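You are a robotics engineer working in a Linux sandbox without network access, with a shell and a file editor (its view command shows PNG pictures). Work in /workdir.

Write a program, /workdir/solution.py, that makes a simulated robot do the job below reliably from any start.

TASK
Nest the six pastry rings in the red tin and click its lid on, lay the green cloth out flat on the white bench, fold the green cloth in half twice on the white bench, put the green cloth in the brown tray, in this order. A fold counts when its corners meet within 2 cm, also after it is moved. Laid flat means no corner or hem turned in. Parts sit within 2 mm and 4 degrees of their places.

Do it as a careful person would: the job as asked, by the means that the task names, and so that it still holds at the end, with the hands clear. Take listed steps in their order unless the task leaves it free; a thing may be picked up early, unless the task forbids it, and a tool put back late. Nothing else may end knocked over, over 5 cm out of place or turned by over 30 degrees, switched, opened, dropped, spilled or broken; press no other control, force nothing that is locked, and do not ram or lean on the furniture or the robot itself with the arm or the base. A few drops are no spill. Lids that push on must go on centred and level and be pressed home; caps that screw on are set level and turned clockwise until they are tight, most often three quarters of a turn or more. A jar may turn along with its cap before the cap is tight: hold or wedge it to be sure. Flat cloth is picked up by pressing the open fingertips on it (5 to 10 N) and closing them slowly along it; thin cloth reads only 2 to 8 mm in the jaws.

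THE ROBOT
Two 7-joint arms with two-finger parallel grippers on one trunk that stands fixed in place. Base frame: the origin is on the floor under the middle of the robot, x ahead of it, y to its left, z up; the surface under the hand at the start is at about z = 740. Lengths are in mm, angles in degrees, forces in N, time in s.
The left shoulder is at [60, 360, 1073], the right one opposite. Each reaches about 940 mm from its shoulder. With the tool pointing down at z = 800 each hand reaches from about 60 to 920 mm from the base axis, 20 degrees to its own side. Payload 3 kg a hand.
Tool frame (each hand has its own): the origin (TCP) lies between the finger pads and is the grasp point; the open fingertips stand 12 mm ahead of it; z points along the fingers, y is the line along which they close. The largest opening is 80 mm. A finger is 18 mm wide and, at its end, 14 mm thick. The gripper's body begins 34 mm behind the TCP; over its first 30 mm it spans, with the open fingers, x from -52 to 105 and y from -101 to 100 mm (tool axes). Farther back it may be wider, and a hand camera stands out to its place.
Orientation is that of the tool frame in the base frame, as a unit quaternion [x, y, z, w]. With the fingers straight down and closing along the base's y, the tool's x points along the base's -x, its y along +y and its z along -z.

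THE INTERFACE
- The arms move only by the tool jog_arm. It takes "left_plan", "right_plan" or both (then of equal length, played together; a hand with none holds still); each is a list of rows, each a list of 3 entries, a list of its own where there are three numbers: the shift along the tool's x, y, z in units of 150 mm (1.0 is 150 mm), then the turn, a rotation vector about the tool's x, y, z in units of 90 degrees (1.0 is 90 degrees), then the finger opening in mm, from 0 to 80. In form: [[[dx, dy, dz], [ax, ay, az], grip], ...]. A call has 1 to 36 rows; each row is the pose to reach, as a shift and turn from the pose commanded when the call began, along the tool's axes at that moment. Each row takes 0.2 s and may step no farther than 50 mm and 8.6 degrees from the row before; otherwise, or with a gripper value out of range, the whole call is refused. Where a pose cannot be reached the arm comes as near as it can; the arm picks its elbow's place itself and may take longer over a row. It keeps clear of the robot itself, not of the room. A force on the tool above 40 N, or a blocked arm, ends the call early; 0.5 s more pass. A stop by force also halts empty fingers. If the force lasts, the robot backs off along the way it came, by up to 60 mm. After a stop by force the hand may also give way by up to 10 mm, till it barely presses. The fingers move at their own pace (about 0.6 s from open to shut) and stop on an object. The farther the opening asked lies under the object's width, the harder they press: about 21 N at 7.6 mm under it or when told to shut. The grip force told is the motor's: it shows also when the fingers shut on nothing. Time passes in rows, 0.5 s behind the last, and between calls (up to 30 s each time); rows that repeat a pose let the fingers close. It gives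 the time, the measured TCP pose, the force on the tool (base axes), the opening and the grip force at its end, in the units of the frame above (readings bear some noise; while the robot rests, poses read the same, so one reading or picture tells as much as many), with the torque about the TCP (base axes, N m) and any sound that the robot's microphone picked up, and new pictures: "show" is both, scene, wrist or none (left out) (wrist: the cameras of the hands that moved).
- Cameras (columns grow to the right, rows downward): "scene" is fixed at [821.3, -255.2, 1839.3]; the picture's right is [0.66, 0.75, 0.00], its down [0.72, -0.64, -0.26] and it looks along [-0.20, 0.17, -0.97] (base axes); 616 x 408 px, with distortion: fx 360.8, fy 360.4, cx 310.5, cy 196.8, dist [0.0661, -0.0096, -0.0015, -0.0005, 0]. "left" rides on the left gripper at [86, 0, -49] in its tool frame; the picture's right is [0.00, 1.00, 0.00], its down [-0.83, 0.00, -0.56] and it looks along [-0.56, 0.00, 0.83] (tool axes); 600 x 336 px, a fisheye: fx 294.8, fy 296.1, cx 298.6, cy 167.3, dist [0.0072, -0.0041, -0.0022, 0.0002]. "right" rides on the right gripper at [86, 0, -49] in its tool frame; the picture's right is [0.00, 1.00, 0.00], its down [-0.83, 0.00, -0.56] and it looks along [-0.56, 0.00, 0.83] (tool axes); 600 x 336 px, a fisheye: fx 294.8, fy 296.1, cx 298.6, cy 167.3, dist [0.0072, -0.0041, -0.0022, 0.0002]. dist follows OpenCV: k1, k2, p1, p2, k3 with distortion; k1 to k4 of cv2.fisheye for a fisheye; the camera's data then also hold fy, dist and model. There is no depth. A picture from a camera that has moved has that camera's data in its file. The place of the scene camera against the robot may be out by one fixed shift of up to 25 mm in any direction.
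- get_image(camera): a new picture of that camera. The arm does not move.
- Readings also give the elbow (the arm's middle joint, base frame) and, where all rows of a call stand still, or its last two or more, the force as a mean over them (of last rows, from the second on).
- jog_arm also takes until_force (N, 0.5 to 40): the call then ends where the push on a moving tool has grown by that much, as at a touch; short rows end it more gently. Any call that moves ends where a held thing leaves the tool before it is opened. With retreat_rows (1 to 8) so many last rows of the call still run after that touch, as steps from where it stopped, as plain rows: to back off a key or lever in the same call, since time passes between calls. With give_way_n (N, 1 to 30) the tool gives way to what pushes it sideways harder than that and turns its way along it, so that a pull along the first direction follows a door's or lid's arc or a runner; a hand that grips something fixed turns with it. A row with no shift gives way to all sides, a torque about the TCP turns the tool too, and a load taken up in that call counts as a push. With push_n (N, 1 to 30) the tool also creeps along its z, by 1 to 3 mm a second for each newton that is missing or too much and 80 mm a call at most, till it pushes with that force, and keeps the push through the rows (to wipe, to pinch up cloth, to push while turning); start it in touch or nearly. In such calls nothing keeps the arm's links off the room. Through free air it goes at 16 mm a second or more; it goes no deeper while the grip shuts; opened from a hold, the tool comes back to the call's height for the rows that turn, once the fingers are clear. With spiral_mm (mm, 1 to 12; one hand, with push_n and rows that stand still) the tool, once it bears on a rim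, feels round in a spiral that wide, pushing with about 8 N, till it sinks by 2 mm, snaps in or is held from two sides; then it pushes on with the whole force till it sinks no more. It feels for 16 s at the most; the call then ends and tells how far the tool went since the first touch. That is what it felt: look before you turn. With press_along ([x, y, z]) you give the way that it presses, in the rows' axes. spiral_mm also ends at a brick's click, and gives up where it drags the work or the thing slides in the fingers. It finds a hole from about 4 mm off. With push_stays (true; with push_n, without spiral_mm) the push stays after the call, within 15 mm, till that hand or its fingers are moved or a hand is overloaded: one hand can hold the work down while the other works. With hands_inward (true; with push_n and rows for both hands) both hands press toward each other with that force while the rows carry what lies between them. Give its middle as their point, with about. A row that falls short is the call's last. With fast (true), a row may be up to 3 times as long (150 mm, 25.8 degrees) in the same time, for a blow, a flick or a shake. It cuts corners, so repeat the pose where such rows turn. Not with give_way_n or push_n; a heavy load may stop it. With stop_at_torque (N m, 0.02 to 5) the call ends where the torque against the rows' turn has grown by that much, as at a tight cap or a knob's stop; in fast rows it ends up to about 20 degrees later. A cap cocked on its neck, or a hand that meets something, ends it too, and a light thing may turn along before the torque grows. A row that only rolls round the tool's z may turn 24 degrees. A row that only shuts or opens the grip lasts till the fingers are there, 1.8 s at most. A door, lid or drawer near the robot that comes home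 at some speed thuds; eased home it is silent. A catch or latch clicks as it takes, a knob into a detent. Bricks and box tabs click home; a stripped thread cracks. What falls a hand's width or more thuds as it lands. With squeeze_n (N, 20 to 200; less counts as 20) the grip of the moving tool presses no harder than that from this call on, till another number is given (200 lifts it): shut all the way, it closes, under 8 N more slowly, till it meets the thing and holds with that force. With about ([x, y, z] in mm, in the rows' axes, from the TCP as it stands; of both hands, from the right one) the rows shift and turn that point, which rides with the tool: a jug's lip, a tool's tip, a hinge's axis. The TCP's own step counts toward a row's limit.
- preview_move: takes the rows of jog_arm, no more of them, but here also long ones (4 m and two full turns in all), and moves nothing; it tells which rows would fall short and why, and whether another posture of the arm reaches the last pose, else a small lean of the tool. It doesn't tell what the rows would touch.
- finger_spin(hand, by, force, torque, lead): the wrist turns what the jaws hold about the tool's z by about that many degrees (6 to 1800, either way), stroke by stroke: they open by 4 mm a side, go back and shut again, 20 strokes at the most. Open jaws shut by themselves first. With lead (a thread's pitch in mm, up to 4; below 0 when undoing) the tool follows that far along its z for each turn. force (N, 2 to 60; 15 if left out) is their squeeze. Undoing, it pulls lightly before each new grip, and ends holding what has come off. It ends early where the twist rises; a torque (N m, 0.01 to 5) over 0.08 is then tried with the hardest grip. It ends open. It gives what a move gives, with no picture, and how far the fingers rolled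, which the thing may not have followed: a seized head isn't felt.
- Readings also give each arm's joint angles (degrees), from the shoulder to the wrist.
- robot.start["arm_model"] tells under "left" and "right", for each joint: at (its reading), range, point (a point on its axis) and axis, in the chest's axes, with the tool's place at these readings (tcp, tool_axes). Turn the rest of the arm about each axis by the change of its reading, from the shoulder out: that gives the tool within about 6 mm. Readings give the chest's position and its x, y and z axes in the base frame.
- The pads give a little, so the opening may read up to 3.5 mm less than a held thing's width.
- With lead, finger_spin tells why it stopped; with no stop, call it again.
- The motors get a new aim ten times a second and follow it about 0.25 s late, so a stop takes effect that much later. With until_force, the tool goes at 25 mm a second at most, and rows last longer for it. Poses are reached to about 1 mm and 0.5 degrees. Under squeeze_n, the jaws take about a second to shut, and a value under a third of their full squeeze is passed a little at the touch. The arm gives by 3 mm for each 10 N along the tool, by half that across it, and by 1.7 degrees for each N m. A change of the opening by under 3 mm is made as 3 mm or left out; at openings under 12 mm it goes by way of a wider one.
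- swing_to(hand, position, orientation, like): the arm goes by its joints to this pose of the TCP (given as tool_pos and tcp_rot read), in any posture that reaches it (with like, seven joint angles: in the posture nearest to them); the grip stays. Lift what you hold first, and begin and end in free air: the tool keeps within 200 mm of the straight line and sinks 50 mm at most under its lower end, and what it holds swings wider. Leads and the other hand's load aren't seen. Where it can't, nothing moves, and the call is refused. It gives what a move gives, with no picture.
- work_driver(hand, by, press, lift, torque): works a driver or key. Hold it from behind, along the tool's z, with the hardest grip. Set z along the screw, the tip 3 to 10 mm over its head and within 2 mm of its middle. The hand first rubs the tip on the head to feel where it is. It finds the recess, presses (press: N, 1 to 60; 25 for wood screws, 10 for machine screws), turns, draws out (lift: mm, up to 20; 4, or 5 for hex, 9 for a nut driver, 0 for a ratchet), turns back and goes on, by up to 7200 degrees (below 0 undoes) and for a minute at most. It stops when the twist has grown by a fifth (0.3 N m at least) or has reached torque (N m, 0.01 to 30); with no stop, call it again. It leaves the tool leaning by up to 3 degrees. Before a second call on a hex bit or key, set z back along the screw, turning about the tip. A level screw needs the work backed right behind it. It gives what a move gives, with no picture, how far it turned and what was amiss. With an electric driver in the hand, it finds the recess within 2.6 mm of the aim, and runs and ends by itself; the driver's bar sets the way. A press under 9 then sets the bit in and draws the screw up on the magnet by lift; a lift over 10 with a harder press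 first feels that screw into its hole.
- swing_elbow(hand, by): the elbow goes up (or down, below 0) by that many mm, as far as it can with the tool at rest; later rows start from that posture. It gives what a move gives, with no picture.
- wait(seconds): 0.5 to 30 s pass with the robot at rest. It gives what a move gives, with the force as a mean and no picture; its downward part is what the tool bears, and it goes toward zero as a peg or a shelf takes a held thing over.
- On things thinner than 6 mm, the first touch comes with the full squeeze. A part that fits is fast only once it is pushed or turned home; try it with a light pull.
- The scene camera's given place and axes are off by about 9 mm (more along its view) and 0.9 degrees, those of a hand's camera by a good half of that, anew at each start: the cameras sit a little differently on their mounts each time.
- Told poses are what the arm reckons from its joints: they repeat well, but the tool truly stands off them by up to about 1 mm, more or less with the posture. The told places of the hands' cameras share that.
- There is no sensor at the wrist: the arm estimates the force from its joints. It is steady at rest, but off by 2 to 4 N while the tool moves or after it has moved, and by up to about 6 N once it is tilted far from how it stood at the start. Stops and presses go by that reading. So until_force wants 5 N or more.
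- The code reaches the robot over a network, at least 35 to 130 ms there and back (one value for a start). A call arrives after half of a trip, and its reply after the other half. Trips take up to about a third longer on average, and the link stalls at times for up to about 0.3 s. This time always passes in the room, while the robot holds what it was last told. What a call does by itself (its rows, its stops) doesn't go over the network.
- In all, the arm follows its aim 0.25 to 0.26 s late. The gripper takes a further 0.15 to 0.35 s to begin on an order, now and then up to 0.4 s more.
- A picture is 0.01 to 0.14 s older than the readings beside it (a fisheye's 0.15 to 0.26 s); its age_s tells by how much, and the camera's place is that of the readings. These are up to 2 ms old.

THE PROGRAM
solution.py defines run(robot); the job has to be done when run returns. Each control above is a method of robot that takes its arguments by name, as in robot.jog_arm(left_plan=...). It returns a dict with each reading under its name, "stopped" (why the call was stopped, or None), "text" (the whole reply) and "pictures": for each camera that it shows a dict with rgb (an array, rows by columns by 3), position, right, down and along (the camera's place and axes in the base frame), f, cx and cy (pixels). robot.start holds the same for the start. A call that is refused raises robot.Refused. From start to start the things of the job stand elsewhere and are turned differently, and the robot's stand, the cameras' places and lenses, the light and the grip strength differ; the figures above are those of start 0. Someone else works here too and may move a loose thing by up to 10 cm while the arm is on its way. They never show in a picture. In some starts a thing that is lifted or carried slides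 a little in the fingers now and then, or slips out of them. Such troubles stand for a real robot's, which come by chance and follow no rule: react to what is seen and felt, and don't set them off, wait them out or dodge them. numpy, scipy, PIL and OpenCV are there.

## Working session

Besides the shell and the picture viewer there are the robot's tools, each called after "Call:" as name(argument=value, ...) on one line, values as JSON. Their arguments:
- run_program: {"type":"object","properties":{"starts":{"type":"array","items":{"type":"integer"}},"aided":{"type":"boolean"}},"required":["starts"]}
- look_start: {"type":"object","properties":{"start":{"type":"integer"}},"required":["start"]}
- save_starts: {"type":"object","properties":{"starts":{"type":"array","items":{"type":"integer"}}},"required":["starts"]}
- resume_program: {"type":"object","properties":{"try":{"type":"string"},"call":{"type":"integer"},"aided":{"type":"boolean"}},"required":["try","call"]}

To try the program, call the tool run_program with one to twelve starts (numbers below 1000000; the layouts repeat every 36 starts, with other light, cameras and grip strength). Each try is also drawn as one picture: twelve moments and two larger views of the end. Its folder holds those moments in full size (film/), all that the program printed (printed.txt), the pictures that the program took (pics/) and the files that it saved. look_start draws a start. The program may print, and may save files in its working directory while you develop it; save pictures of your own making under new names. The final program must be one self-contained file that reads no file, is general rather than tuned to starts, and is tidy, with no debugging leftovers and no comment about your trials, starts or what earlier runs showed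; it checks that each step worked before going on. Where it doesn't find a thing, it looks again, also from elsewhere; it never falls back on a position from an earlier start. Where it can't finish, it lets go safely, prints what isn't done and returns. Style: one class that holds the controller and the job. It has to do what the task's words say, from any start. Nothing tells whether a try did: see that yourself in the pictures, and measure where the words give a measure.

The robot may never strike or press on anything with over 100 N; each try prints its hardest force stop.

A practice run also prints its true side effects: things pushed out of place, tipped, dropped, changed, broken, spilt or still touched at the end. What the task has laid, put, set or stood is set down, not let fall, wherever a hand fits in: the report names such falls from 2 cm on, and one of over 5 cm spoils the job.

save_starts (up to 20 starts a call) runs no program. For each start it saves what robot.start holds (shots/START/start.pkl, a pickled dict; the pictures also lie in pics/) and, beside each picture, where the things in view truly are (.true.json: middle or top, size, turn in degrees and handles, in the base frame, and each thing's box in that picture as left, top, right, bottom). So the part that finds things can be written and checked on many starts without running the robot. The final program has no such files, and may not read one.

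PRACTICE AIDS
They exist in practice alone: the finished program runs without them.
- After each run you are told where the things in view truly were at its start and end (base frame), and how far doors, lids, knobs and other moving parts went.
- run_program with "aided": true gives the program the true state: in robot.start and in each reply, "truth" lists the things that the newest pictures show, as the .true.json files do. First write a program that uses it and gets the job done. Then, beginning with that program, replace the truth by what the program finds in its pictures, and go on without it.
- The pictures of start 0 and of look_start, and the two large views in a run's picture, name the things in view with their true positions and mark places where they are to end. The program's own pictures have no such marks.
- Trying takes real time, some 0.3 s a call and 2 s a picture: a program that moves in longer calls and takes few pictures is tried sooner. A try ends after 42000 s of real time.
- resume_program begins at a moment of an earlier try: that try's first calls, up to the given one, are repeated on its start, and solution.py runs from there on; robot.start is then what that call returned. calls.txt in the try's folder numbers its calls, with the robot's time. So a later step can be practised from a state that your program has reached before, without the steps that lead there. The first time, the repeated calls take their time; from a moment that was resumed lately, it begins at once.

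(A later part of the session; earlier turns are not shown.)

```bash
cd /workdir && cat src/20_cloth_vision.py src/30_control.py
```

```text
# ---------------------------------------------------------------- the cloth in pictures

def colour_map(shots, colour, z=BENCH_Z + 2):
    """The map cells that have a colour, and those that are seen at all."""
    seen = sum(map_of(shot, shot.visible, z) for shot in shots)
    coloured = sum(map_of(shot, colour_mask(shot, colour) * shot.visible, z) for shot in shots)
    mask = (coloured > np.maximum(0.5 * seen, 0.3)).astype(np.uint8)
    mask = cv2.morphologyEx(cv2.morphologyEx(mask, cv2.MORPH_OPEN, disc(3)), cv2.MORPH_CLOSE, disc(3))
    return mask, seen > 0.5


def border(mask):
    """The outline, anticlockwise in even steps, of a map's largest patch; None if that is small."""
    contours = cv2.findContours(mask, cv2.RETR_EXTERNAL, cv2.CHAIN_APPROX_NONE)[0]
    contour = max(contours, key=cv2.contourArea, default=None)
    if contour is None or cv2.contourArea(contour) * CELL ** 2 < 4000:
        return None
    points = to_bench(contour[:, 0])
    points = gaussian_filter1d(points, 1.2, axis=0, mode="wrap")
    if area(points) < 0:
        points = points[::-1]
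    closed = np.vstack([points, points[:1]])
    run = np.r_[0, np.cumsum(np.linalg.norm(np.diff(closed, axis=0), axis=1))]
    steps = np.arange(0, run[-1] - 1, CELL)
    points = np.c_[np.interp(steps, run, closed[:, 0]), np.interp(steps, run, closed[:, 1])]
    tangents = unit(np.roll(points, -2, axis=0) - np.roll(points, 2, axis=0))
    return points + 0.45 * CELL * tangents[:, ::-1] * [1, -1]


def cross(a, b):
    return a[..., 0] * b[..., 1] - a[..., 1] * b[..., 0]


def area(points):
    return cross(points, np.roll(points, -1, axis=0)).sum() / 2


def fit_line(points):
    """A point on the line through these points, and its direction from the first to the last."""
    middle = points.mean(axis=0)
    along = np.linalg.svd(points - middle)[2][0]
    return middle, along * np.sign((points[-1] - points[0]) @ along)


def meet(first, second):
    """Where two lines cross."""
    return first[0] + first[1] * cross(second[0] - first[0], second[1]) / cross(first[1], second[1])


def find_corners(points):
    """The jutting corners of an outline."""
    ahead, behind = (unit(np.roll(points, -step, axis=0) - points) for step in (14, -14))
    angles = np.degrees(np.arctan2(cross(ahead, behind), (ahead * behind).sum(axis=1))) % 360
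    corners = []
    for index in np.flatnonzero((angles < 135) & (angles == minimum_filter1d(angles, 29, mode="wrap"))):
        sides = [np.take(points, index + way * np.arange(3, 22), axis=0, mode="wrap") for way in (1, -1)]
        lines = [fit_line(side) for side in sides]
        angle = np.degrees(np.arccos(np.clip(lines[0][1] @ lines[1][1], -1, 1)))
        peak = meet(*lines) if 25 < angle < 150 else points[index]
        blunt = float(np.linalg.norm(peak - points[index]))
        rough = max(np.abs(cross(side - line[0], line[1])).max() for side, line in zip(sides, lines))
        corners.append(SimpleNamespace(
            tip=peak if blunt < 5 else points[index], angle=angle, blunt=blunt,
            inward=unit(ahead[index] + behind[index]), flaw=blunt + rough + abs(angle - 90) / 4))
    return corners


def nearest(points, places):
    """The points of an outline that are nearest to some places."""
    return points[np.linalg.norm(points - np.asarray(places)[..., None, :], axis=-1).argmin(axis=-1)]


def depth_in(points, xy):
    """How far a place lies inside an outline; below 0, outside."""
    return cv2.pointPolygonTest(points.astype(np.float32), (float(xy[0]), float(xy[1])), True)


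def fit_rectangle(points, snap=24.0):
    """The four straight sides that fit an outline; its corners go anticlockwise, a long side first.

    Where the outline has a sharp corner close by, that is taken.
    """
    box = cv2.boxPoints(cv2.minAreaRect(points.astype(np.float32))).astype(float)
    box = box if area(box) > 0 else box[::-1]
    box = np.roll(box, -int(np.linalg.norm(box[1] - box[0]) < np.linalg.norm(box[2] - box[1])), axis=0)
    lines = [fit_line(nearest(points, np.linspace(a, b, 40)[3:-3])) for a, b in zip(box, np.roll(box, -1, axis=0))]
    corners = box
    if all(cross(lines[i - 1][1], lines[i][1]) > 0.8 for i in range(4)):
        corners = np.array([meet(lines[i - 1], lines[i]) for i in range(4)])
    sharp = [corner for corner in find_corners(points) if abs(corner.angle - 90) < 20 and corner.blunt < 7]
    matches = [[corner.tip for corner in sharp if np.linalg.norm(corner.tip - xy) < snap] for xy in corners]
    corners = np.array([tips[0] if tips else xy for tips, xy in zip(matches, corners)])
    sides = np.roll(corners, -1, axis=0) - corners
    return SimpleNamespace(
        corners=corners, middle=corners.mean(axis=0), axis=wrap(heading(sides[0] - sides[2]), 180),
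        lengths=np.linalg.norm(sides[::2], axis=1), breadths=np.linalg.norm(sides[1::2], axis=1),
        rough=max(abs(depth_in(corners, xy)) for xy in points[::3]),
        blunt=np.linalg.norm(nearest(points, corners) - corners, axis=1).max())


def measures(rectangle, length, breadth, margin):
    """Whether an outline is a rectangle whose sides are this long, within a margin."""
    errors = np.r_[rectangle.lengths - length, rectangle.breadths - breadth]
    return max(*np.abs(errors), rectangle.rough, rectangle.blunt) < margin


def lies_flat(points):
    """Whether an outline is that of the whole cloth, with no corner or hem turned in."""
    rectangle = fit_rectangle(points)
    return area(points) > 0.945 * LENGTH * BREADTH and measures(rectangle, LENGTH, BREADTH, 21) and rectangle.blunt < 11


def lies_folded(points, folds):
    """Whether an outline is that of the cloth folded in half once or twice."""
    length, breadth = (BREADTH + 5, LENGTH / 2 - 12) if folds == 1 else (LENGTH / 2 - 9, BREADTH / 2 - 4)
    return measures(fit_rectangle(points, snap=0), length, breadth, 21)


def ahead(pair, distance, z):
    """A pair shifted forward, square to its line, and set at a height."""
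    x, y = np.array(pair[:2]) + distance * direction(pair.line - 90)
    return pair._replace(x=x, y=y, z=z)


def splay(span):
    """The tilt that keeps the wrists apart when the hands are this close."""
    return float(np.clip((span - 260) / 5, -12, 0))


def inward(line, hand, toe=45.0):
    """The way into the cloth from the corner that a hand holds, if the cloth lies ahead of this line."""
    return direction(line - 90 - SIDE[hand] * toe)


def side_corners(points, line, side):
    """The corners of a rectangle's rear (1) or front (-1) side, which runs along about this line."""
    corners = fit_rectangle(points).corners
    return {hand: corners[np.argmin(corners @ inward(line, hand, 90 - 45 * side))] for hand in HANDS}


def far_right_corner(points):
    """The corner at which the twice folded cloth is closed, and the heading of its far side."""
    tips = side_corners(points, 90.0, -1)
    return tips[RIGHT], heading(tips[LEFT] - tips[RIGHT])


def closed_corner(line):
    """From the middle of the twice folded cloth, which lies along this line, to where it is held."""
    return (BREADTH / 4 - SCOOP_PIN[0] + 5) * direction(line - 90) - (LENGTH / 4 - SCOOP_PIN[1]) * direction(line)


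def corner_at(points, xy, way):
    """The corner of an outline near a place that leads about this way into it, or else its blunt end there."""
    corners = [corner for corner in find_corners(points)
               if corner.angle < 112 and corner.inward @ way > 0.6 and np.linalg.norm(corner.tip - xy) < 45]
    if corners:
        return min(corners, key=lambda corner: np.linalg.norm(corner.tip - xy))
    depth = next((depth for depth in range(-20, 200, 2) if depth_in(points, xy + depth * way) > 0), 200)
    return SimpleNamespace(tip=xy + (depth - 6) * way, inward=way, flaw=15 + abs(depth) / 2)


def edge_between(points, corners):
    """An edge of the cloth with a corner for each hand; its way is -1 if the cloth lies ahead of its line, else 1."""
    left, right = sorted(corners, key=lambda corner: -corner.tip[1])
    return SimpleNamespace(
        corners={LEFT: left, RIGHT: right}, flaw=left.flaw + right.flaw,
        length=np.linalg.norm(left.tip - right.tip), line=heading(left.tip - right.tip),
        way=np.sign(cross(left.tip - right.tip, points.mean(axis=0) - right.tip)))


def long_edges(points):
    """The long edges of a cloth that lies nearly open."""
    box = fit_rectangle(points, snap=0).corners
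    ways = unit(unit(np.roll(box, 1, axis=0) - box) + unit(np.roll(box, -1, axis=0) - box))
    corners = [corner_at(points, xy, way) for xy, way in zip(box, ways)]
    return [edge_between(points, corners[:2]), edge_between(points, corners[2:])]


def turned_corners(points, least):
    """Of a cloth that lies open otherwise, the corners of which at least this much is turned in or up."""
    rectangle = fit_rectangle(points)
    if area(points) < 0.86 * LENGTH * BREADTH or rectangle.lengths.min() < LENGTH - 45:
        return []
    return [SimpleNamespace(tip=tip, way=unit(tip - fold), size=np.linalg.norm(tip - fold))
            for tip, fold in zip(rectangle.corners, nearest(points, rectangle.corners))
            if np.linalg.norm(tip - fold) > least and depth_in(points, tip) < 0]


def crossing_edges(points):
    """The long edges of a cloth that lies folded along its diagonal.

    Each runs from one of two peaks, past the notch between them, to the farther end of the fold.
    """
    hull = cv2.convexHull(points.astype(np.float32))[:, 0].astype(float)
    ends = np.array(max(combinations(hull, 2), key=lambda pair: np.linalg.norm(pair[1] - pair[0])))
    along = unit(ends[1] - ends[0])
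    runs, heights = (points - ends.mean(axis=0)) @ along, np.abs(cross(along, points - ends[0]))
    depths = np.array([depth_in(hull, xy) for xy in points]) * (heights > 110) * (np.abs(runs) < 110)
    notch, edges = np.argmax(depths), []
    for end, side in ((ends[0], 1), (ends[1], -1)):
        tall = heights * (side * (runs - runs[notch]) >= 0 if depths[notch] > 8 else 1)
        peak = points[tall > tall.max() - 4].mean(axis=0)
        inner = points[np.linalg.norm(points - end, axis=1) < 60].mean(axis=0)
        edge = edge_between(points, [corner_at(points, peak, unit(unit(ends - peak).sum(axis=0))),
                                     corner_at(points, end, unit(inner - end))])
        edge.notch, edge.onward = points[notch], unit(unit(end - points[notch]) + unit(points[notch] - peak))
        if tall.max() > 150 and edge.length > 380:
            edges.append(edge)
    return edges


def seam_contrast(shot, start, along):
    """How dark a line a picture shows on the cloth, from near a place on in about this direction."""
    steps, offsets = np.arange(0, 90, 2.0), np.arange(-22, 22.1, 1.0)
    contrasts = []
    for angle in np.arange(-12, 12.1, 1.5) + heading(along):
        xy = start + steps[:, None, None] * direction(angle) + offsets[:, None] * across(direction(angle))
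        pixels = project(shot, np.dstack([xy, np.full(xy.shape[:2], BENCH_Z + 4)]))
        light = np.log(sample(shot.grey, pixels) + 1)
        cloth = sample(colour_mask(shot, "cloth") * shot.visible, pixels) > 0.9
        darkness = (light[:, :-8] + light[:, 8:]) / 2 - light[:, 4:-4]
        contrasts.append((darkness * cloth[:, :-8] * cloth[:, 8:]).mean(axis=0).max())
    return max(contrasts)


def has_moved(shot, points):
    """Whether a picture shows cloth well outside an earlier outline."""
    mask = colour_map([shot], "cloth")[0] & colour_map([shot], "cloth", BENCH_Z + 24)[0]
    around = np.zeros_like(mask)
    cv2.circle(around, tuple(int(v) for v in to_cells(shot.pose)), int(260 / CELL), 1, -1)
    cv2.fillPoly(around, [to_cells(points).astype(np.int32)], 0)
    return cv2.morphologyEx(mask & around, cv2.MORPH_OPEN, disc(7)).sum() * CELL ** 2 > 1200


# ---------------------------------------------------------------- corners of the cloth from close by

def corner_near(shot, xy, way, reach, z=BENCH_Z + 5):
    """The corner near a place that leads about this way into the cloth, as a picture shows it on the level z.

    It comes with a fine grid of places along its hems, and with the cloth and the light on that grid.
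    """
    points = border(colour_map([shot], "cloth", z)[0])
    tips = [corner.tip for corner in ([] if points is None else find_corners(points))
            if corner.inward @ way > 0.85 and np.linalg.norm(corner.tip - xy) < reach]
    steps, hems = np.arange(-20, 64, 0.5), [direction(heading(way) + turn) for turn in (-45, 45)]
    places = nearest(np.array(tips or [xy]), xy) + steps[:, None, None] * hems[0] + steps[:, None] * hems[1]
    pixels = project(shot, np.dstack([places, np.full(places.shape[:2], z)]))
    cloth = (sample(colour_mask(shot, "cloth") * shot.visible, pixels) > 0.5).astype(np.uint8)
    cloth = cv2.morphologyEx(cloth, cv2.MORPH_OPEN, disc(3))
    if not tips or not cloth.any():
        raise Failed("a corner of the cloth is not where it should be")
    return SimpleNamespace(eye=shot.eye, z=z, way=way, tip=apex(places[cloth > 0], way),
                           places=places, cloth=cloth, light=np.log(sample(shot.grey, pixels) + 2))


def apex(points, way):
    """The tip of a wedge, a little blunter than a corner and open this way, that just holds some points."""
    normals = np.array([direction(heading(way) + turn) for turn in (-32, 32)]).T
    return (points @ normals).min(axis=-2) @ np.linalg.inv(normals)


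def as_seen(corner, tips):
    """Where points in space appear on the level on which a corner is seen."""
    return corner.eye[:2] + (tips - corner.eye)[..., :2] * (corner.z - corner.eye[2]) / (tips - corner.eye)[..., 2:]


def drift(corner, tips):
    """How far a stack of tips has slid along the bench, to judge by a corner's outline."""
    return np.r_[corner.tip - apex(as_seen(corner, tips), corner.way), 0.0]


def hem_strength(light, cloth):
    """How clearly a hem runs on down the rows from each cell of a corner's grid; above 1, one does."""
    inner = cv2.erode(cloth, disc(7)).astype(np.float32)
    detail = (light - blurred(light * inner, 4) / (blurred(inner, 4) + 1e-6)) * inner
    slopes = np.gradient(blurred(detail, 1), axis=1), np.gradient(blurred(cloth.astype(np.float32), 2), axis=1)
    seam = rim = 0
    for lean in np.tan(np.radians(np.arange(-25, 26, 5))):
        halves = np.zeros((2, 61, 61), np.float32)
        for half, run in zip(halves, (np.arange(1, 15), np.arange(15, 30))):
            half[30 + run, 30 + np.round(run * lean).astype(int)] = 1 / len(run)
        shades, edges = ([cv2.filter2D(slope, -1, half) for half in halves] for slope in slopes)
        seam = np.maximum(seam, np.maximum(np.minimum(*shades), -np.maximum(*shades)))
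        rim = np.maximum(rim, np.minimum(*edges))
    strength = np.maximum(seam / (4 * np.median(seam[cloth > 0]) + 0.004), rim / 0.11)
    return cv2.dilate(strength.astype(np.float32), disc(7))


def visible_tips(corner):
    """The places at a corner from which two hems run on."""
    excess = np.minimum(hem_strength(corner.light, corner.cloth), hem_strength(corner.light.T, corner.cloth.T).T) - 1
    count, labels = cv2.connectedComponents((excess > 0).astype(np.uint8))
    return np.array([np.average(corner.places[labels == i], axis=0, weights=excess[labels == i])
                     for i in range(1, count)] or [corner.tip])


def likely_stacks(corners, expected):
    """Stacks of tips, lowest first, that agree with several views of a corner and, where hidden, with what is expected.

    The stack as a whole, its upper half and each tip may be off, and the tips may stand up.
    """
    random, count, layers = np.random.default_rng(0), 150000, np.arange(len(expected))[:, None]

    def scatter(*shape):
        return random.standard_t(4, (count, *shape))

    upper, top = layers >= len(layers) // 2, layers == len(layers) - 1
    stacks = np.dstack([expected[:, :2] + 2.5 * scatter(1, 2) + 6 * upper * scatter(1, 2) + 2 * scatter(len(layers), 2),
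                        BENCH_Z + np.cumsum(1 + (1.5 + 5 * top) * np.abs(scatter(len(layers), 1)), axis=1)])
    weights = np.ones(count)
    for corner in corners:
        seen = as_seen(corner, stacks)
        misses = np.linalg.norm(seen[:, :, None] - visible_tips(corner), axis=-1)
        errors = np.c_[(apex(seen, corner.way) - corner.tip) / 2.5, misses.min(axis=1) / 4, misses[:, -1].min(axis=1) / 4]
        weights /= (1 + errors ** 2).prod(axis=1)
    return stacks[random.choice(count, 400, p=weights / weights.sum())]


def stacked(base, taken, onward, aside, creeps):
    """The stack of tips that results when one is turned over this way and set on another, or a little aside."""
    upper = (taken - taken.mean(axis=0))[::-1, :2]
    upper += base.mean(axis=0)[:2] + aside - 2 * np.outer(upper @ onward, onward)
    return np.c_[np.vstack([base[:, :2], upper]) + np.outer(creeps, onward), np.full(len(creeps), BENCH_Z + 5)]


def breadth_of(stacks):
    """How far apart the farthest two tips of each stack are."""
    return np.linalg.norm(stacks[..., None, :] - stacks[..., None, :, :], axis=-1).max(axis=(-1, -2))


# ---------------------------------------------------------------- the bench and the tray in pictures

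def bench_edge(shots, start, outward):
    """Where the bench ends, going from a place on it in a direction."""
    steps = np.arange(0, 560, CELL)
    xy = start + steps[:, None, None] * outward + np.arange(-150, 151, 10)[:, None] * across(outward)
    strength = np.zeros(len(steps) - 6)
    for shot in shots:
        pixels = project(shot, np.dstack([xy, np.full(xy.shape[:2], BENCH_Z)]))
        grey, chroma, seen = (sample(image, pixels) for image in (shot.grey, shot.chroma, shot.visible))
        change = (np.abs(grey[6:] - grey[:-6]) + np.abs(chroma[6:] - chroma[:-6])) / (grey[:-6] + 10)
        strength = np.maximum(strength, np.median(change * (seen[6:] * seen[:-6] > 0.9), axis=1))
    return start + steps[np.argmax(strength > min(0.7 * strength.max(), 0.3))] * outward


def detect_tray(shot):
    """The rectangle of the tray's rim, or None."""
    mask = colour_map([shot], "brown", TRAY_RIM_Z)[0]
    _, labels, stats, _ = cv2.connectedComponentsWithStats(cv2.morphologyEx(mask, cv2.MORPH_CLOSE, disc(7)))
    for index in 1 + np.argsort(-stats[1:, cv2.CC_STAT_AREA])[:4]:
        points = border((labels == index).astype(np.uint8))
        if points is not None:
            rectangle = fit_rectangle(points, snap=0)
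            if np.abs([rectangle.lengths - TRAY[0], rectangle.breadths - TRAY[1]]).max() < 22:
                rectangle.axis = 45 + wrap(rectangle.axis - 45, 180)
                return rectangle
    return None


class Job:
    """The robot's controller and the job."""

    def __init__(self, robot):
        self.robot = robot
        self.state = robot.start
        chest = np.array(self.state["chest position"])
        self.shoulder = {h: chest + self.state["arm_model"][h]["point"][0] for h in HANDS}
        self.grip = {hand: 80.0 for hand in HANDS}
        self.mount = {hand: np.zeros(7) for hand in HANDS}
        self.tint = {}
        self.places = {}
        self.nested = []
        self.pile = np.zeros((0, 2))
        self.load = {hand: None for hand in HANDS}
        self.hold = np.zeros(3)
        self.off_centre = {hand: 0.0 for hand in HANDS}
        self.tin_bias = 0.0
        self.snapped = False
        self.near_edge = self.left_edge = None
        self.work = self.cloth = self.tray = self.tray_home = self.tin_home = None

    # ------------------------------------------------------------ arms

    def pose(self, hand):
        """The hand's pose, with its yaw unwound as far as the wrist is."""
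        position = np.array(self.state[hand + "_tool_pos"], float)
        axes = Rotation.from_quat(self.state[hand + "_tcp_rot"]).as_matrix()
        yaw, tilt, roll = Rotation.from_matrix(axes @ DOWN).as_euler("ZYX", degrees=True)
        wound = self.bearing(hand, position) + SIDE[hand] * self.state[hand + "_joint angles"][6]
        return np.r_[position, wound + wrap(yaw - wound), tilt, roll]

    def gap(self, hand):
        return self.state[hand + "_finger_gap"]

    def bearing(self, hand, xy):
        return heading(xy[:2] - self.shoulder[hand][:2])

    def slack(self, hand, pose):
        """How far a pose lies within the arm's reach and the wrist's range; below 0, outside."""
        axis = tool_axes(pose)[:, 2]
        wrist = pose[:3] - 207 * axis - self.shoulder[hand]
        depth = wrist @ axis
        span = np.hypot(np.linalg.norm(wrist - depth * axis) - 88, depth)
        twist = SIDE[hand] * (pose[3] - self.bearing(hand, pose))
        return min(712 - span, span - 245, 2 * (twist + 192), 2 * (110 - twist))

    def path_slack(self, hand, poses):
        return min(self.slack(hand, a + (b - a) * t) for a, b in zip(poses, poses[1:])
                   for t in np.linspace(0, 1, 9)[1:])

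    def lean(self, hand, pose, least=0):
        """This pose, leaning no more than the arm's reach calls for."""
        pivot = across(direction(self.bearing(hand, pose)))
        poses = [turned(pose, pivot, -angle) for angle in (least, 0, 8, 16, 24, 32, 40, 50, 60, -10, -20)]
        return max((pose for pose in poses if pose is poses[1] or underside(pose) > BENCH_Z + 14),
                   key=lambda pose: min(self.slack(hand, pose), 18))

    def move(self, paths, speed=220.0, dwell=0, **options):
        """Takes hands through lists of poses together; tells whether they got there."""
        poses = {hand: [self.pose(hand)] for hand in paths}
        for goals in zip(*paths.values()):
            steps = [goal - poses[hand][-1] for hand, goal in zip(paths, goals)]
            count = int(np.ceil(max(max(np.linalg.norm(step[:3]) / min(0.2 * speed, 48),
                                        (np.linalg.norm(step[3:5]) + abs(step[5])) / 8, 1e-3)
                                    for step in steps)))
            for hand, step in zip(paths, steps):
                start = poses[hand][-1]
                poses[hand] += [start + step * (i + 1) / count for i in range(count)]
        poses = {hand: rows[1:] + rows[-1:] * dwell for hand, rows in poses.items()}
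        for first in range(0, max(len(next(iter(poses.values()))) - 1, 1), 35):
            chunk = {hand: rows[first:first + 36] for hand, rows in poses.items()}
            self.jog({hand: self.rows(hand, rows) for hand, rows in chunk.items()}, **options)
            if self.state["stopped"] or any(np.linalg.norm(self.pose(hand)[:3] - rows[-1][:3]) > 16
                                            for hand, rows in chunk.items()):
                return False
        return True

    def rows(self, hand, poses):
        here = self.pose(hand)
        axes = tool_axes(here)
        return [[((pose[:3] - here[:3]) @ axes / 150).tolist(),
                 (Rotation.from_matrix(axes.T @ tool_axes(pose)).as_rotvec(degrees=True) / 90).tolist(),
                 self.grip[hand]] for pose in poses]

    def jog(self, plans, **options):
        try:
            self.state = self.robot.jog_arm(**{h + "_plan": rows for h, rows in plans.items()}, **options)
        except self.robot.Refused as refusal:
            raise Failed(f"a move was refused: {refusal}") from refusal
        self.snapped |= any(line.startswith("heard") and ("snap" in line or "click" in line)
                            for line in self.state["text"].splitlines())

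    def go(self, hand, *poses, **options):
        return self.move({hand: poses}, **options)

    def settle(self, hand, pose):
        """Goes to a pose close by, as exactly as the arm can."""
        for _ in range(3):
            self.go(hand, pose, speed=120, dwell=1)
            if np.linalg.norm(self.pose(hand)[:2] - pose[:2]) < 0.4:
                break

    def fingers(self, hands, *openings, **options):
        """Takes the fingers through these openings while the hands stand still."""
        openings = [float(np.clip(opening, 0, 80)) for opening in openings]
        self.jog({hand: [[[0, 0, 0], [0, 0, 0], opening] for opening in openings] for hand in hands},
                 **options)
        self.grip.update({hand: openings[-1] for hand in hands})

    def route(self, hand, start, goal, z):
        """Poses that lead from start to goal at the height z or above, within reach."""
        ends = [raised(start, max(start[2], z)), raised(goal, max(goal[2], z))]
        routes = [ends]
        bearings = [self.bearing(hand, end) for end in ends]
        for radius in (560, 460, 660):
            easy = [np.r_[self.shoulder[hand][:2] + radius * direction(bearing), end[2:]]
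                    for bearing, end in zip(bearings, ends)]
            routes.append([ends[0], *easy, ends[1]])
        return max(routes, key=lambda poses: min(self.path_slack(hand, poses), 0)) + [goal]

    def travel(self, hand, goal, z=SAFE_Z, **options):
        poses = self.route(hand, self.pose(hand), goal, z)
        moving = [b for a, b in zip([self.pose(hand)] + poses, poses) if np.abs(b - a).max() > 1]
        return self.go(hand, *(moving or [goal]), **options)

    def retreat(self, hand):
        """Takes a hand to its resting place, round the other one; tells whether it got there."""
        rest, here = pose_at([400, SIDE[hand] * 470], 1060), self.pose(hand)
        if np.linalg.norm(here - rest) > 10:
            apart = SIDE[hand] * (here[1] - self.pose(OTHER[hand])[1])
            if apart < 200:
                clear = raised(here, max(here[2], SAFE_Z))
                self.go(hand, *(self.lean(hand, shifted(clear, [0, SIDE[hand] * by])) for by in (0, 260 - apart)))
            if not self.travel(hand, rest):
                return False
            self.straighten(hand)
        return True

    def park(self, hand):
        """Takes a hand out of the other's way."""
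        if not self.retreat(hand) and self.grip[OTHER[hand]] > 5:
            self.retreat(OTHER[hand])
            self.retreat(hand)

    def straighten(self, hand):
        """Brings the elbow back on top if it has wandered off."""
        joints = self.state[hand + "_joint angles"]
        if abs(joints[2]) > 45 or abs(joints[4]) > 60:
            pose = self.pose(hand)
            bearing = self.bearing(hand, pose)
            like = [-SIDE[hand] * bearing, 0, 0, 135, 0, 45, SIDE[hand] * (pose[3] - bearing)]
            try:
                self.state = self.robot.swing_to(
                    hand=hand, position=pose[:3].tolist(),
                    orientation=self.state[hand + "_tcp_rot"], like=[float(q) for q in like])
            except self.robot.Refused:
                pass

    # ------------------------------------------------------------ cameras

    def shoot(self, hand):
        picture = self.robot.get_image(camera=hand)["pictures"][hand]
        if hand not in self.tint:
            self.tint[hand] = bench_tint(picture["rgb"])
        return make_shot(picture, hand, self.pose(hand), self.gap(hand), self.tint[hand], self.mount[hand])

    def look_from(self, hand, pose, z=SAFE_Z):
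        self.travel(hand, pose, z, dwell=3)
        return self.shoot(hand)

    def view_pose(self, hand, xy, height, yaw=0.0):
        """A pose within reach from which the camera, about this high, has xy in mid view."""
        for tilt in (30, 20, 10, 0, -10):
            pose = pose_at(xy, BENCH_Z, yaw, tilt)
            axes = tool_axes(pose)
            ray = axes @ unit([-0.5, 0.0, 0.866])
            pose[:3] += ray * height / ray[2] - axes @ CAMERA
            if self.slack(hand, pose) > 15:
                return pose
        middle = self.shoulder[hand][:2] + 520 * direction(self.bearing(hand, pose))
        if np.linalg.norm(middle - xy) < 30:
            return pose_at(middle, 1000, 0, 20)
        return self.view_pose(hand, xy + 30 * unit(middle - xy), height, yaw)
```

```bash
cd /workdir && cat src/60_cloth.py
```

```text
    # ------------------------------------------------------------ seeing the cloth

    def cloth_outline(self, shots, z=BENCH_Z + 2):
        """The cloth's outline in some pictures, and the points at which their view cuts it off."""
        mask, seen = colour_map(shots, "cloth", z)
        mask[:, int(to_cells([0, self.left_edge - 15])[0]):] = 0
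        points = border(mask)
        if points is None:
            return None, []
        clear = cv2.erode(seen.astype(np.uint8), disc(9)).astype(np.float32)
        return points, points[sample(clear, to_cells(points)) < 0.5]

    def see_cloth(self, height=450.0, z=BENCH_Z + 2):
        """The whole outline of the cloth as it lies, with the hands off it."""
        spots = [self.cloth] + [self.work + [dx, dy] for dy in (0, -350, 300) for dx in (-100, 150)]
        for xy in spots:
            shots = []
            for _ in range(4):
                hand = RIGHT if xy[1] < 130 else LEFT
                self.park(OTHER[hand])
                self.grip[hand] = 80.0
                shots.append(self.look_from(hand, self.view_pose(hand, xy, height)))
                points, cut = self.cloth_outline(shots, z)
                if points is None:
                    break
                self.cloth = points.mean(axis=0)
                if not len(cut) or len(shots) == 4:
                    return points
                xy = (self.cloth + nearest(cut, cut.mean(axis=0))) / 2
        raise Failed("the cloth is not found")

    def is_free(self, xy):
        """Whether fingers can press here: on the bench, clear of the tin and of the tray's rim."""
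        return (10 < xy[0] - self.near_edge < DEEPEST + 20 and abs(depth_in(self.tray.corners, xy)) > 28
                and np.linalg.norm(xy - self.places["tin"][:2]) > 90)

    # ------------------------------------------------------------ handling the cloth

    def pinch_pose(self, hand, xy, yaw, best_tilt=0.0):
        """A pose within reach that has both fingertips on the bench, either side of a line along the yaw."""
        middle = self.bearing(hand, xy) - SIDE[hand] * 45
        yaw = middle + wrap(yaw - middle)
        return max((pose_at(xy, PRESS_Z, yaw, tilt) for tilt in (best_tilt, 0, 8, -8, 16, -15, 24)),
                   key=lambda pose: min(self.slack(hand, pose), self.slack(hand, raised(pose, 840)), 10))

    def corner_pose(self, hand, corner, depth=CORNER_DEPTH):
        return self.pinch_pose(hand, corner.tip + depth * corner.inward, heading(corner.inward))

    def can_pinch(self, hand, corner):
        pose = self.corner_pose(hand, corner)
        return self.is_free(pose[:2]) and self.slack(hand, pose) > 3

    def pair_poses(self, pair):
        poses = {}
        for hand, toe in ((LEFT, pair.left_toe), (RIGHT, pair.right_toe)):
            xy = np.array(pair[:2]) + SIDE[hand] * pair.span / 2 * direction(pair.line)
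            pose = pose_at(xy, pair.z, pair.line - 90 - SIDE[hand] * toe, splay(pair.span))
            poses[hand] = turned(pose, direction(pair.line), pair.pitch)
        return poses

    def lean_pair(self, poses):
        """These poses within reach; the right hand leans away from a left one that leans toward it."""
        left = self.lean(LEFT, poses[LEFT])
        toward = np.degrees(np.arcsin(tool_axes(left)[:2, 2] @ unit((poses[LEFT] - poses[RIGHT])[:2])))
        return {LEFT: left, RIGHT: self.lean(RIGHT, poses[RIGHT], toward if toward > 12 and left[2] > 1000 else 0)}

    def as_held(self, like):
        """A pair like this one, but placed where the hands are."""
        left, right = self.pose(LEFT)[:3], self.pose(RIGHT)[:3]
        return Pair(*(left + right) / 2, 90 + wrap(heading(left - right) - 90), np.linalg.norm((left - right)[:2]), *like[5:])

    def rub(self, openings, pins=None, rock=0.0):
        """Presses the fingertips on the cloth and takes them slowly along it to these openings.

        Given a level direction for each hand, the finger on that side stays where it is and pins
        the cloth, and the hand rocks on it by an angle, which raises the other finger.
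        """
        def plan(hand):
            here, now, way = self.pose(hand), min(self.gap(hand), 80), pins[hand] if pins else np.zeros(2)
            side = np.sign(way @ tool_axes(here)[:2, 1])

            def pin(pose, gap):
                return pose[:3] + tool_axes(pose) @ [0, side * (max(gap, 4) + FINGER) / 2, TIP]

            shares = np.r_[0, 0, 0, np.linspace(0, 1, count), 1, 1]
            gaps = now + shares * (openings[hand] - now)
            poses = [turned(here, across(way), rock * share) for share in shares]
            poses = [shifted(pose, pin(here, now) - pin(pose, gap)) for pose, gap in zip(poses, np.r_[now, gaps])]
            gaps[:4] = self.grip[hand]
            return [row[:2] + [float(gap)] for row, gap in zip(self.rows(hand, poses), gaps)]

        count = 2 + int(max(abs(self.gap(hand) - openings[hand]) for hand in openings) / (4 if pins else 9))
        for push in ({"push_n": 10.0 if pins else 7.5}, {}, {}):    # fingers that jam go on without the push
            self.jog({hand: plan(hand) for hand in openings}, **push)
            if not self.state["stopped"]:
                break
            self.grip.update({hand: min(self.gap(hand), 80) for hand in openings})
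            rock = 0.0
        self.grip.update(openings)

    def touch_down(self, poses):
        """From above these poses, sets the open fingertips on the cloth."""
        def descend(height, **options):
            return self.move({hand: [raised(pose, PRESS_Z + height)] for hand, pose in poses.items()}, **options)

        if not descend(34, speed=150, dwell=2):
            raise Failed("the hands did not get to the cloth")
        if descend(12, until_force=8):
            descend(-4, speed=10, until_force=5)

    def pinch(self, poses, pins=None):
        self.touch_down(poses)
        bare = [hand for hand in poses if self.pose(hand)[2] < PRESS_Z + 0.9]
        if bare and len(poses) == 1:        # both fingers stand beside the cloth, and would jam on the bench
            self.go(bare[0], raised(self.pose(bare[0]), PRESS_Z + 1.5), dwell=1)
            self.fingers(bare, *np.linspace(self.grip[bare[0]], 0, 7), 0, 0)
        else:
            self.rub(dict.fromkeys(poses, 0.0), pins)
        missed = [hand for hand in poses if not LEAST_GAP < self.gap(hand) < 25]
        if missed:
            self.move({hand: [shifted(self.pose(hand), 6 * UP)] for hand in missed}, speed=40)
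            self.fingers(missed, 20, 40, 40)
            self.lift_hands(missed)
            raise Failed("a pinch missed the cloth")

    def pinch_corner(self, hand, corner, grips=CORNER_GRIPS, clear=840.0):
        """Pinches a corner, if need be farther in and wider; gives how far from its tip."""
        for depth, opening in grips:
            pose = self.corner_pose(hand, corner, depth)
            self.grip[hand] = opening
            self.travel(hand, raised(pose, clear), z=clear)
            with suppress(Failed):
                self.pinch({hand: pose})
                return depth
        raise Failed("a pinch missed the cloth")

    def hover(self, poses, points, opening):
        """Takes both hands above these poses, checks that the cloth still has this outline, and gives their pictures."""
        for hand in sorted(HANDS, key=lambda hand: SIDE[hand] * self.pose(hand)[1]):
            self.grip[hand] = opening
            self.travel(hand, self.lean(hand, raised(shifted(poses[hand], [0, SIDE[hand] * 50]), 880)))
        self.move({hand: [raised(pose, 840)] for hand, pose in poses.items()}, dwell=2)
        shots = {hand: self.shoot(hand) for hand in HANDS}
        if any(has_moved(shot, points) for shot in shots.values()):
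            raise Failed("the cloth has been moved")
        return shots

    def lift_hands(self, hands, by=70.0):
        self.move({hand: [self.lean(hand, shifted(self.pose(hand), by * UP))] for hand in hands}, speed=120)

    def holding(self):
        """The hands that hold cloth."""
        return [hand for hand in HANDS if self.grip[hand] < 5 and self.gap(hand) > LEAST_GAP]

    def check_hold(self, hands, arrived=True):
        if set(hands) - set(self.holding()):
            raise Failed("the cloth slipped")
        if not arrived:
            raise Failed("the hands were held up")

    def move_pair(self, *pairs, **options):
        """Takes both hands through some pairs of poses; tells whether they got there."""
        stations = [self.as_held(pairs[0])]
        for pair in pairs:
            count = 1 + int(abs(pair.line - stations[-1].line) / 12)
            stations += [Pair(*row) for row in np.linspace(stations[-1], pair, count + 1)[1:]]
        poses = [self.lean_pair(self.pair_poses(station)) for station in stations[1:]]
        return self.move({hand: [pose[hand] for pose in poses] for hand in HANDS}, **options)

    def carry_cloth(self, *pairs, stops=False, **options):
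        self.check_hold(HANDS, self.move_pair(*pairs, **options) or stops)

    def stretch(self, pair):
        """Goes to a pair's place and takes the hands apart, to its span or until the cloth is taut; gives the span."""
        self.carry_cloth(pair._replace(span=min(self.as_held(pair).span, pair.span - 20) - 15), dwell=2)
        self.carry_cloth(pair, speed=14, until_force=5, stops=True)
        return self.as_held(pair).span - (15 if self.state["stopped"] else 0)

    def lay(self, end, way, hang):
        """Lays down what hangs this far from both hands, which go forward (1) or back (-1) to the end."""
        def before(distance, height):
            return ahead(end, -way * distance, BENCH_Z + height)

        self.carry_cloth(before(hang + RUN_UP, hang + 45), speed=180, dwell=4, stops=True)
        self.carry_cloth(before(hang + RUN_UP - 30, hang + RUN_UP / 4 - 13), before(hang - 55, hang - 42),
                         before(30, 45), before(0, TIP + 10), speed=120, dwell=1)
        self.cloth = np.array(before(hang / 2, 0)[:2])

    def iron(self, poses, way, pitches=RISING):
        """At each pose one finger pins the cloth, while the other, raised by these pitches, strokes this way."""
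        poses = {hand: turned(pose, across(way), -pitches[0]) for hand, pose in poses.items()}
        self.grip.update(dict.fromkeys(poses, 0.0))
        self.move({hand: [raised(pose, PRESS_Z + 48)] for hand, pose in poses.items()}, speed=150, dwell=2)
        self.touch_down(poses)
        self.rub(dict.fromkeys(poses, 80.0), dict.fromkeys(poses, -way), pitches[1] - pitches[0])
        self.lift_hands(poses, 40)

    def smooth_corners(self):
        """Lets go of two corners and strokes them outward."""
        poses = {hand: shifted(self.pinch_pose(hand, self.pose(hand)[:2], self.pose(hand)[3]), UP) for hand in HANDS}
        self.move({hand: [shifted(pose, 6 * UP), pose] for hand, pose in poses.items()}, speed=20)
        self.fingers(HANDS, 16, 32, 48, 48)
        self.move({hand: [shifted(pose, -14 * direction(pose[3]))] for hand, pose in poses.items()}, speed=30)
        self.lift_hands(HANDS)

    def put_down(self):
        """Lowers whatever cloth the hands hold onto the work place, and frees them."""
        hands = self.holding()
        if any(self.pose(hand)[2] > 830 for hand in hands):
            if len(hands) == 1:
                self.fingers([OTHER[hands[0]]], 40)
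                self.park(OTHER[hands[0]])
            poses = {hand: self.pose(hand) for hand in hands}
            shift = self.work - np.mean([pose[:2] for pose in poses.values()], axis=0)
            top = max(900, *(pose[2] for pose in poses.values()))
            self.move({hand: [self.lean(hand, pose_at(pose[:2] + by, z, pose[3]))
                              for by, z in ((0, top), (shift, top), (shift, 790))] for hand, pose in poses.items()})
            self.cloth = self.work
        self.fingers(HANDS, 20, 40, 40)
        low = [hand for hand in HANDS if self.pose(hand)[2] < SAFE_Z]
        if low:
            self.lift_hands(low, 90)

    # ------------------------------------------------------------ spreading the cloth

    def trail(self, hand, length):
        """Hangs the cloth from a hand and lays its lower end out on the bench; gives where that should be."""
        side, middle = SIDE[hand], np.array([min(self.work[0], 580), np.clip(self.work[1] + 40, -35, 35)])

        def at(offset, height):
            return self.lean(hand, pose_at(middle + [0, side * offset], BENCH_Z + height, -side * 80))

        here = self.pose(hand)
        self.check_hold([hand], self.go(hand, self.lean(hand, raised(here, max(here[2], 860))),
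                                        at(-150, length + 20), dwell=4))
        self.check_hold([hand], self.go(hand, at(20, length - 130), at(0.93 * length - 150, 0.31 * length)))
        return middle - [0, side * 70]

    def take_tail(self, hand):
        """The other hand trails the cloth; this one pinches its free end, which is a corner."""
        length, away = DIAGONAL, np.array([0.0, SIDE[hand]])
        for _ in range(3):
            self.park(hand)
            expected = self.trail(OTHER[hand], length)
            self.grip[hand] = 80.0
            points = self.cloth_outline([self.look_from(hand, self.view_pose(hand, expected, 330))])[0]
            short = 300 if points is None else expected @ away - (points @ away).max()
            if short < 150:
                break
            length -= 0.7 * short
        else:
            raise Failed("the end of the cloth is not found")
        tip = points[np.argmax(points @ away)]
        ends = [corner for corner in find_corners(points) if (tip - corner.tip) @ away < 25
                and corner.inward @ away < -0.3] or [SimpleNamespace(tip=tip, inward=-away, flaw=0)]
        self.pinch_corner(hand, min(ends, key=lambda corner: corner.flaw - corner.tip @ away / 2))

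    def take_anywhere(self, points, attempt):
        """Pinches the cloth at what looks most like a corner, on later attempts elsewhere."""
        middle = points.mean(axis=0)
        spots = sorted(find_corners(points), key=lambda corner: 4 * corner.flaw - np.linalg.norm(corner.tip - middle))[:3]
        spots += [SimpleNamespace(tip=xy - [CORNER_DEPTH, 0], inward=direction(0))
                  for xy in (middle, *(points[::40] + middle) / 2) if depth_in(points, xy) > 20]
        options = [(hand, spot) for spot in spots for hand in [RIGHT if spot.tip[1] < 40 else LEFT]
                   if self.can_pinch(hand, spot)]
        if not options:
            raise Failed("the cloth is out of reach")
        hand, spot = options[attempt % len(options)]
        self.park(OTHER[hand])
        self.pinch_corner(hand, spot, clear=860)

    def hand_over(self, hand):
        """Both hands hold the cloth; the other one lets go, close by this one."""
        other, here = OTHER[hand], self.pose(hand)
        beside = pose_at(here[:2] - [0, SIDE[hand] * 300], here[2] + 90, self.pose(other)[3])
        self.go(other, self.lean(other, beside))
        self.fingers([other], 20, 40, 40)
        self.lift_hands([other])

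    def lay_by_diagonal(self, at_corner):
        """From the hold of one hand, finds two opposite corners and lays the cloth down folded between them."""
        end = Pair(min(self.work[0] - 150, self.near_edge + DEEPEST - 400), self.work[1] + 40, 0.0, 90.0, DIAGONAL - 37)
        for turn in range(int(at_corner), 5):
            hand = OTHER[self.holding()[0]]
            self.take_tail(hand)
            if turn:
                span = self.stretch(ahead(end, 190, BENCH_Z + 380))
                if span > LENGTH - 10 * turn:
                    self.lay(end._replace(span=span), -1, 305)
                    return self.smooth_corners()
            self.hand_over(hand)
            self.check_hold([hand])
        raise Failed("the cloth is tangled")

    def landing(self, edge, over):
        """How the cloth is laid by a long edge: where the hands end, which way they go, and how much hangs from them."""
        toe, way, hang = 90 + 45 * edge.way, -edge.way if over else edge.way, BREADTH - 42
        x = self.work[0] + way * (BREADTH / 2 - (55 if over else INSET))
        x = min(x, self.near_edge + DEEPEST - (hang + RUN_UP if way < 0 else 30))
        y = max(self.work[1], min(75, self.places["tin"][1] - LENGTH / 2 - 145))
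        return Pair(x, y, 0.0, 88.0, LENGTH - 58, toe, toe), way, hang

    def can_take(self, edge):
        """Whether both hands can pinch an edge, and then lay the cloth by it."""
        end, way, hang = self.landing(edge, False)
        first = self.pair_poses(ahead(end, -way * (hang + RUN_UP - 30), BENCH_Z + hang))
        return abs(wrap(edge.line - end.line, 180)) < 58 and all(
            self.can_pinch(hand, edge.corners[hand]) and self.slack(hand, self.lean(hand, first[hand])) > 0
            for hand in HANDS)

    def upper_edge(self, points):
        """Of a cloth folded along its diagonal, the long edge whose hem is seen to run on over the other layer."""
        edges = crossing_edges(points)
        if not edges:
            return None
        spot = edges[0].notch + 30 * np.mean([edge.onward for edge in edges], axis=0)
        hand = RIGHT if spot[1] < 60 else LEFT
        self.park(OTHER[hand])
        shots = [self.look_from(hand, self.view_pose(hand, spot, 170, yaw)) for yaw in (0, -SIDE[hand] * 165)]
        seams = [sum(seam_contrast(shot, edge.notch + 10 * edge.onward, edge.onward) for shot in shots)
                 for edge in edges]
        edge = edges[np.argmax(seams)]
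        return edge if (len(edges) > 1 or seams[0] > 0.06) and self.can_take(edge) else None

    def choose_edge(self, points, lays):
        """The long edge to take next, or None, and whether to turn the cloth over by it.

        Corners straighten while they hang free, so the edges are taken by turns.  A corner that
        lands turned in and stays so lies under the cloth, and can be opened once that is turned
        over.  A hem that was turned in at both holds stays so, and calls for a fresh start.
        """
        share = area(points) / (LENGTH * BREADTH)
        if share < 0.64:
            return (self.upper_edge(points) if share > 0.38 and len(lays) < 2 else None), False
        if len(lays) > 6 or sum(lay.span < LENGTH - 72 for lay in lays[-2:]) == 2:
            return None, False
        edges = [edge for edge in long_edges(points) if self.can_take(edge)]
        if not lays:
            return min(edges, default=None, key=lambda edge: edge.flaw), False
        over = not lays[-1].over and any(lays[-1].way * (corner.tip - points.mean(axis=0))[0] < 0
                                         for corner in turned_corners(points, 11))
        return max(edges, default=None, key=lambda edge: (edge.way == lays[-1].way) == over), over

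    def lay_by_edge(self, edge, points, over):
        """Hangs the cloth from the corners of an edge and lays it out, the same side up or turned over."""
        self.hover({hand: self.corner_pose(hand, edge.corners[hand]) for hand in HANDS}, points, CORNER_OPENING)
        for hand in sorted(HANDS, key=lambda hand: edge.corners[hand].flaw):
            self.pinch_corner(hand, edge.corners[hand])
        self.lift_hands(HANDS, 90)
        end, way, hang = self.landing(edge, over)
        middle = ahead(end, -way * (hang / 2 + 50), BENCH_Z + hang + 80)
        self.carry_cloth(self.as_held(middle)._replace(x=self.work[0], y=self.work[1], z=BENCH_Z + 280, line=edge.line))
        span = self.stretch(middle)
        self.lay(end._replace(span=span), way, hang)
        if over:
            self.fingers(HANDS, 15, 30, 40, 40)
            self.lift_hands(HANDS)
        else:
            self.smooth_corners()
        return SimpleNamespace(way=way, over=over, span=span)

    def open_corner(self, corner):
        """Irons a corner outward, which opens it if it lies turned in on top."""
        hand = RIGHT if corner.tip[1] < self.cloth[1] else LEFT
        self.park(OTHER[hand])
        for inside in (2 * corner.size + 30, max(2 * corner.size - 12, 42))[int(corner.size < 12):]:
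            xy = corner.tip - inside * corner.way
            pose = max((self.pinch_pose(hand, xy, heading(corner.way) + turn) for turn in (90, -90)), key=lambda pose: (
                min(self.slack(hand, shifted(pose, 40 * corner.way)), 10), -abs(pose[3] - self.pose(hand)[3])))
            if self.slack(hand, shifted(pose, 40 * corner.way)) > 0 and self.is_free(xy + 40 * corner.way):
                self.travel(hand, raised(pose, PRESS_Z + 48), z=PRESS_Z + 48)
                self.iron({hand: pose}, corner.way)

    def spread(self, afresh):
        """Works on the cloth, if afresh in any case, until it lies flat along the bench; gives its outline."""
        lays, ironed, mishaps = [], False, 0
        while self.state["clock"] < PATIENCE:
            try:
                at_corner = len(self.holding()) == 1
                if not at_corner:
                    points = self.see_cloth()
                    if turned_corners(points, 6) and not ironed:
                        ironed = True
                        for corner in turned_corners(points, 6):
                            self.open_corner(corner)
                        continue
                    if (lays or not afresh) and lies_flat(points) and self.plan_fold(points, 0):
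                        return points
                    edge, over = self.choose_edge(points, lays) if mishaps % 4 < 3 else (None, False)
                    if edge is not None:
                        lays, ironed = lays + [self.lay_by_edge(edge, points, over)], False
                        continue
                    self.take_anywhere(points, mishaps)
                lays, ironed = [], False
                self.lay_by_diagonal(at_corner)
                mishaps = 0
            except Failed:
                mishaps += 1
                if len(self.holding()) != 1 or mishaps % 3 == 0:
                    self.put_down()
        raise Failed("the cloth does not come to lie flat")
```

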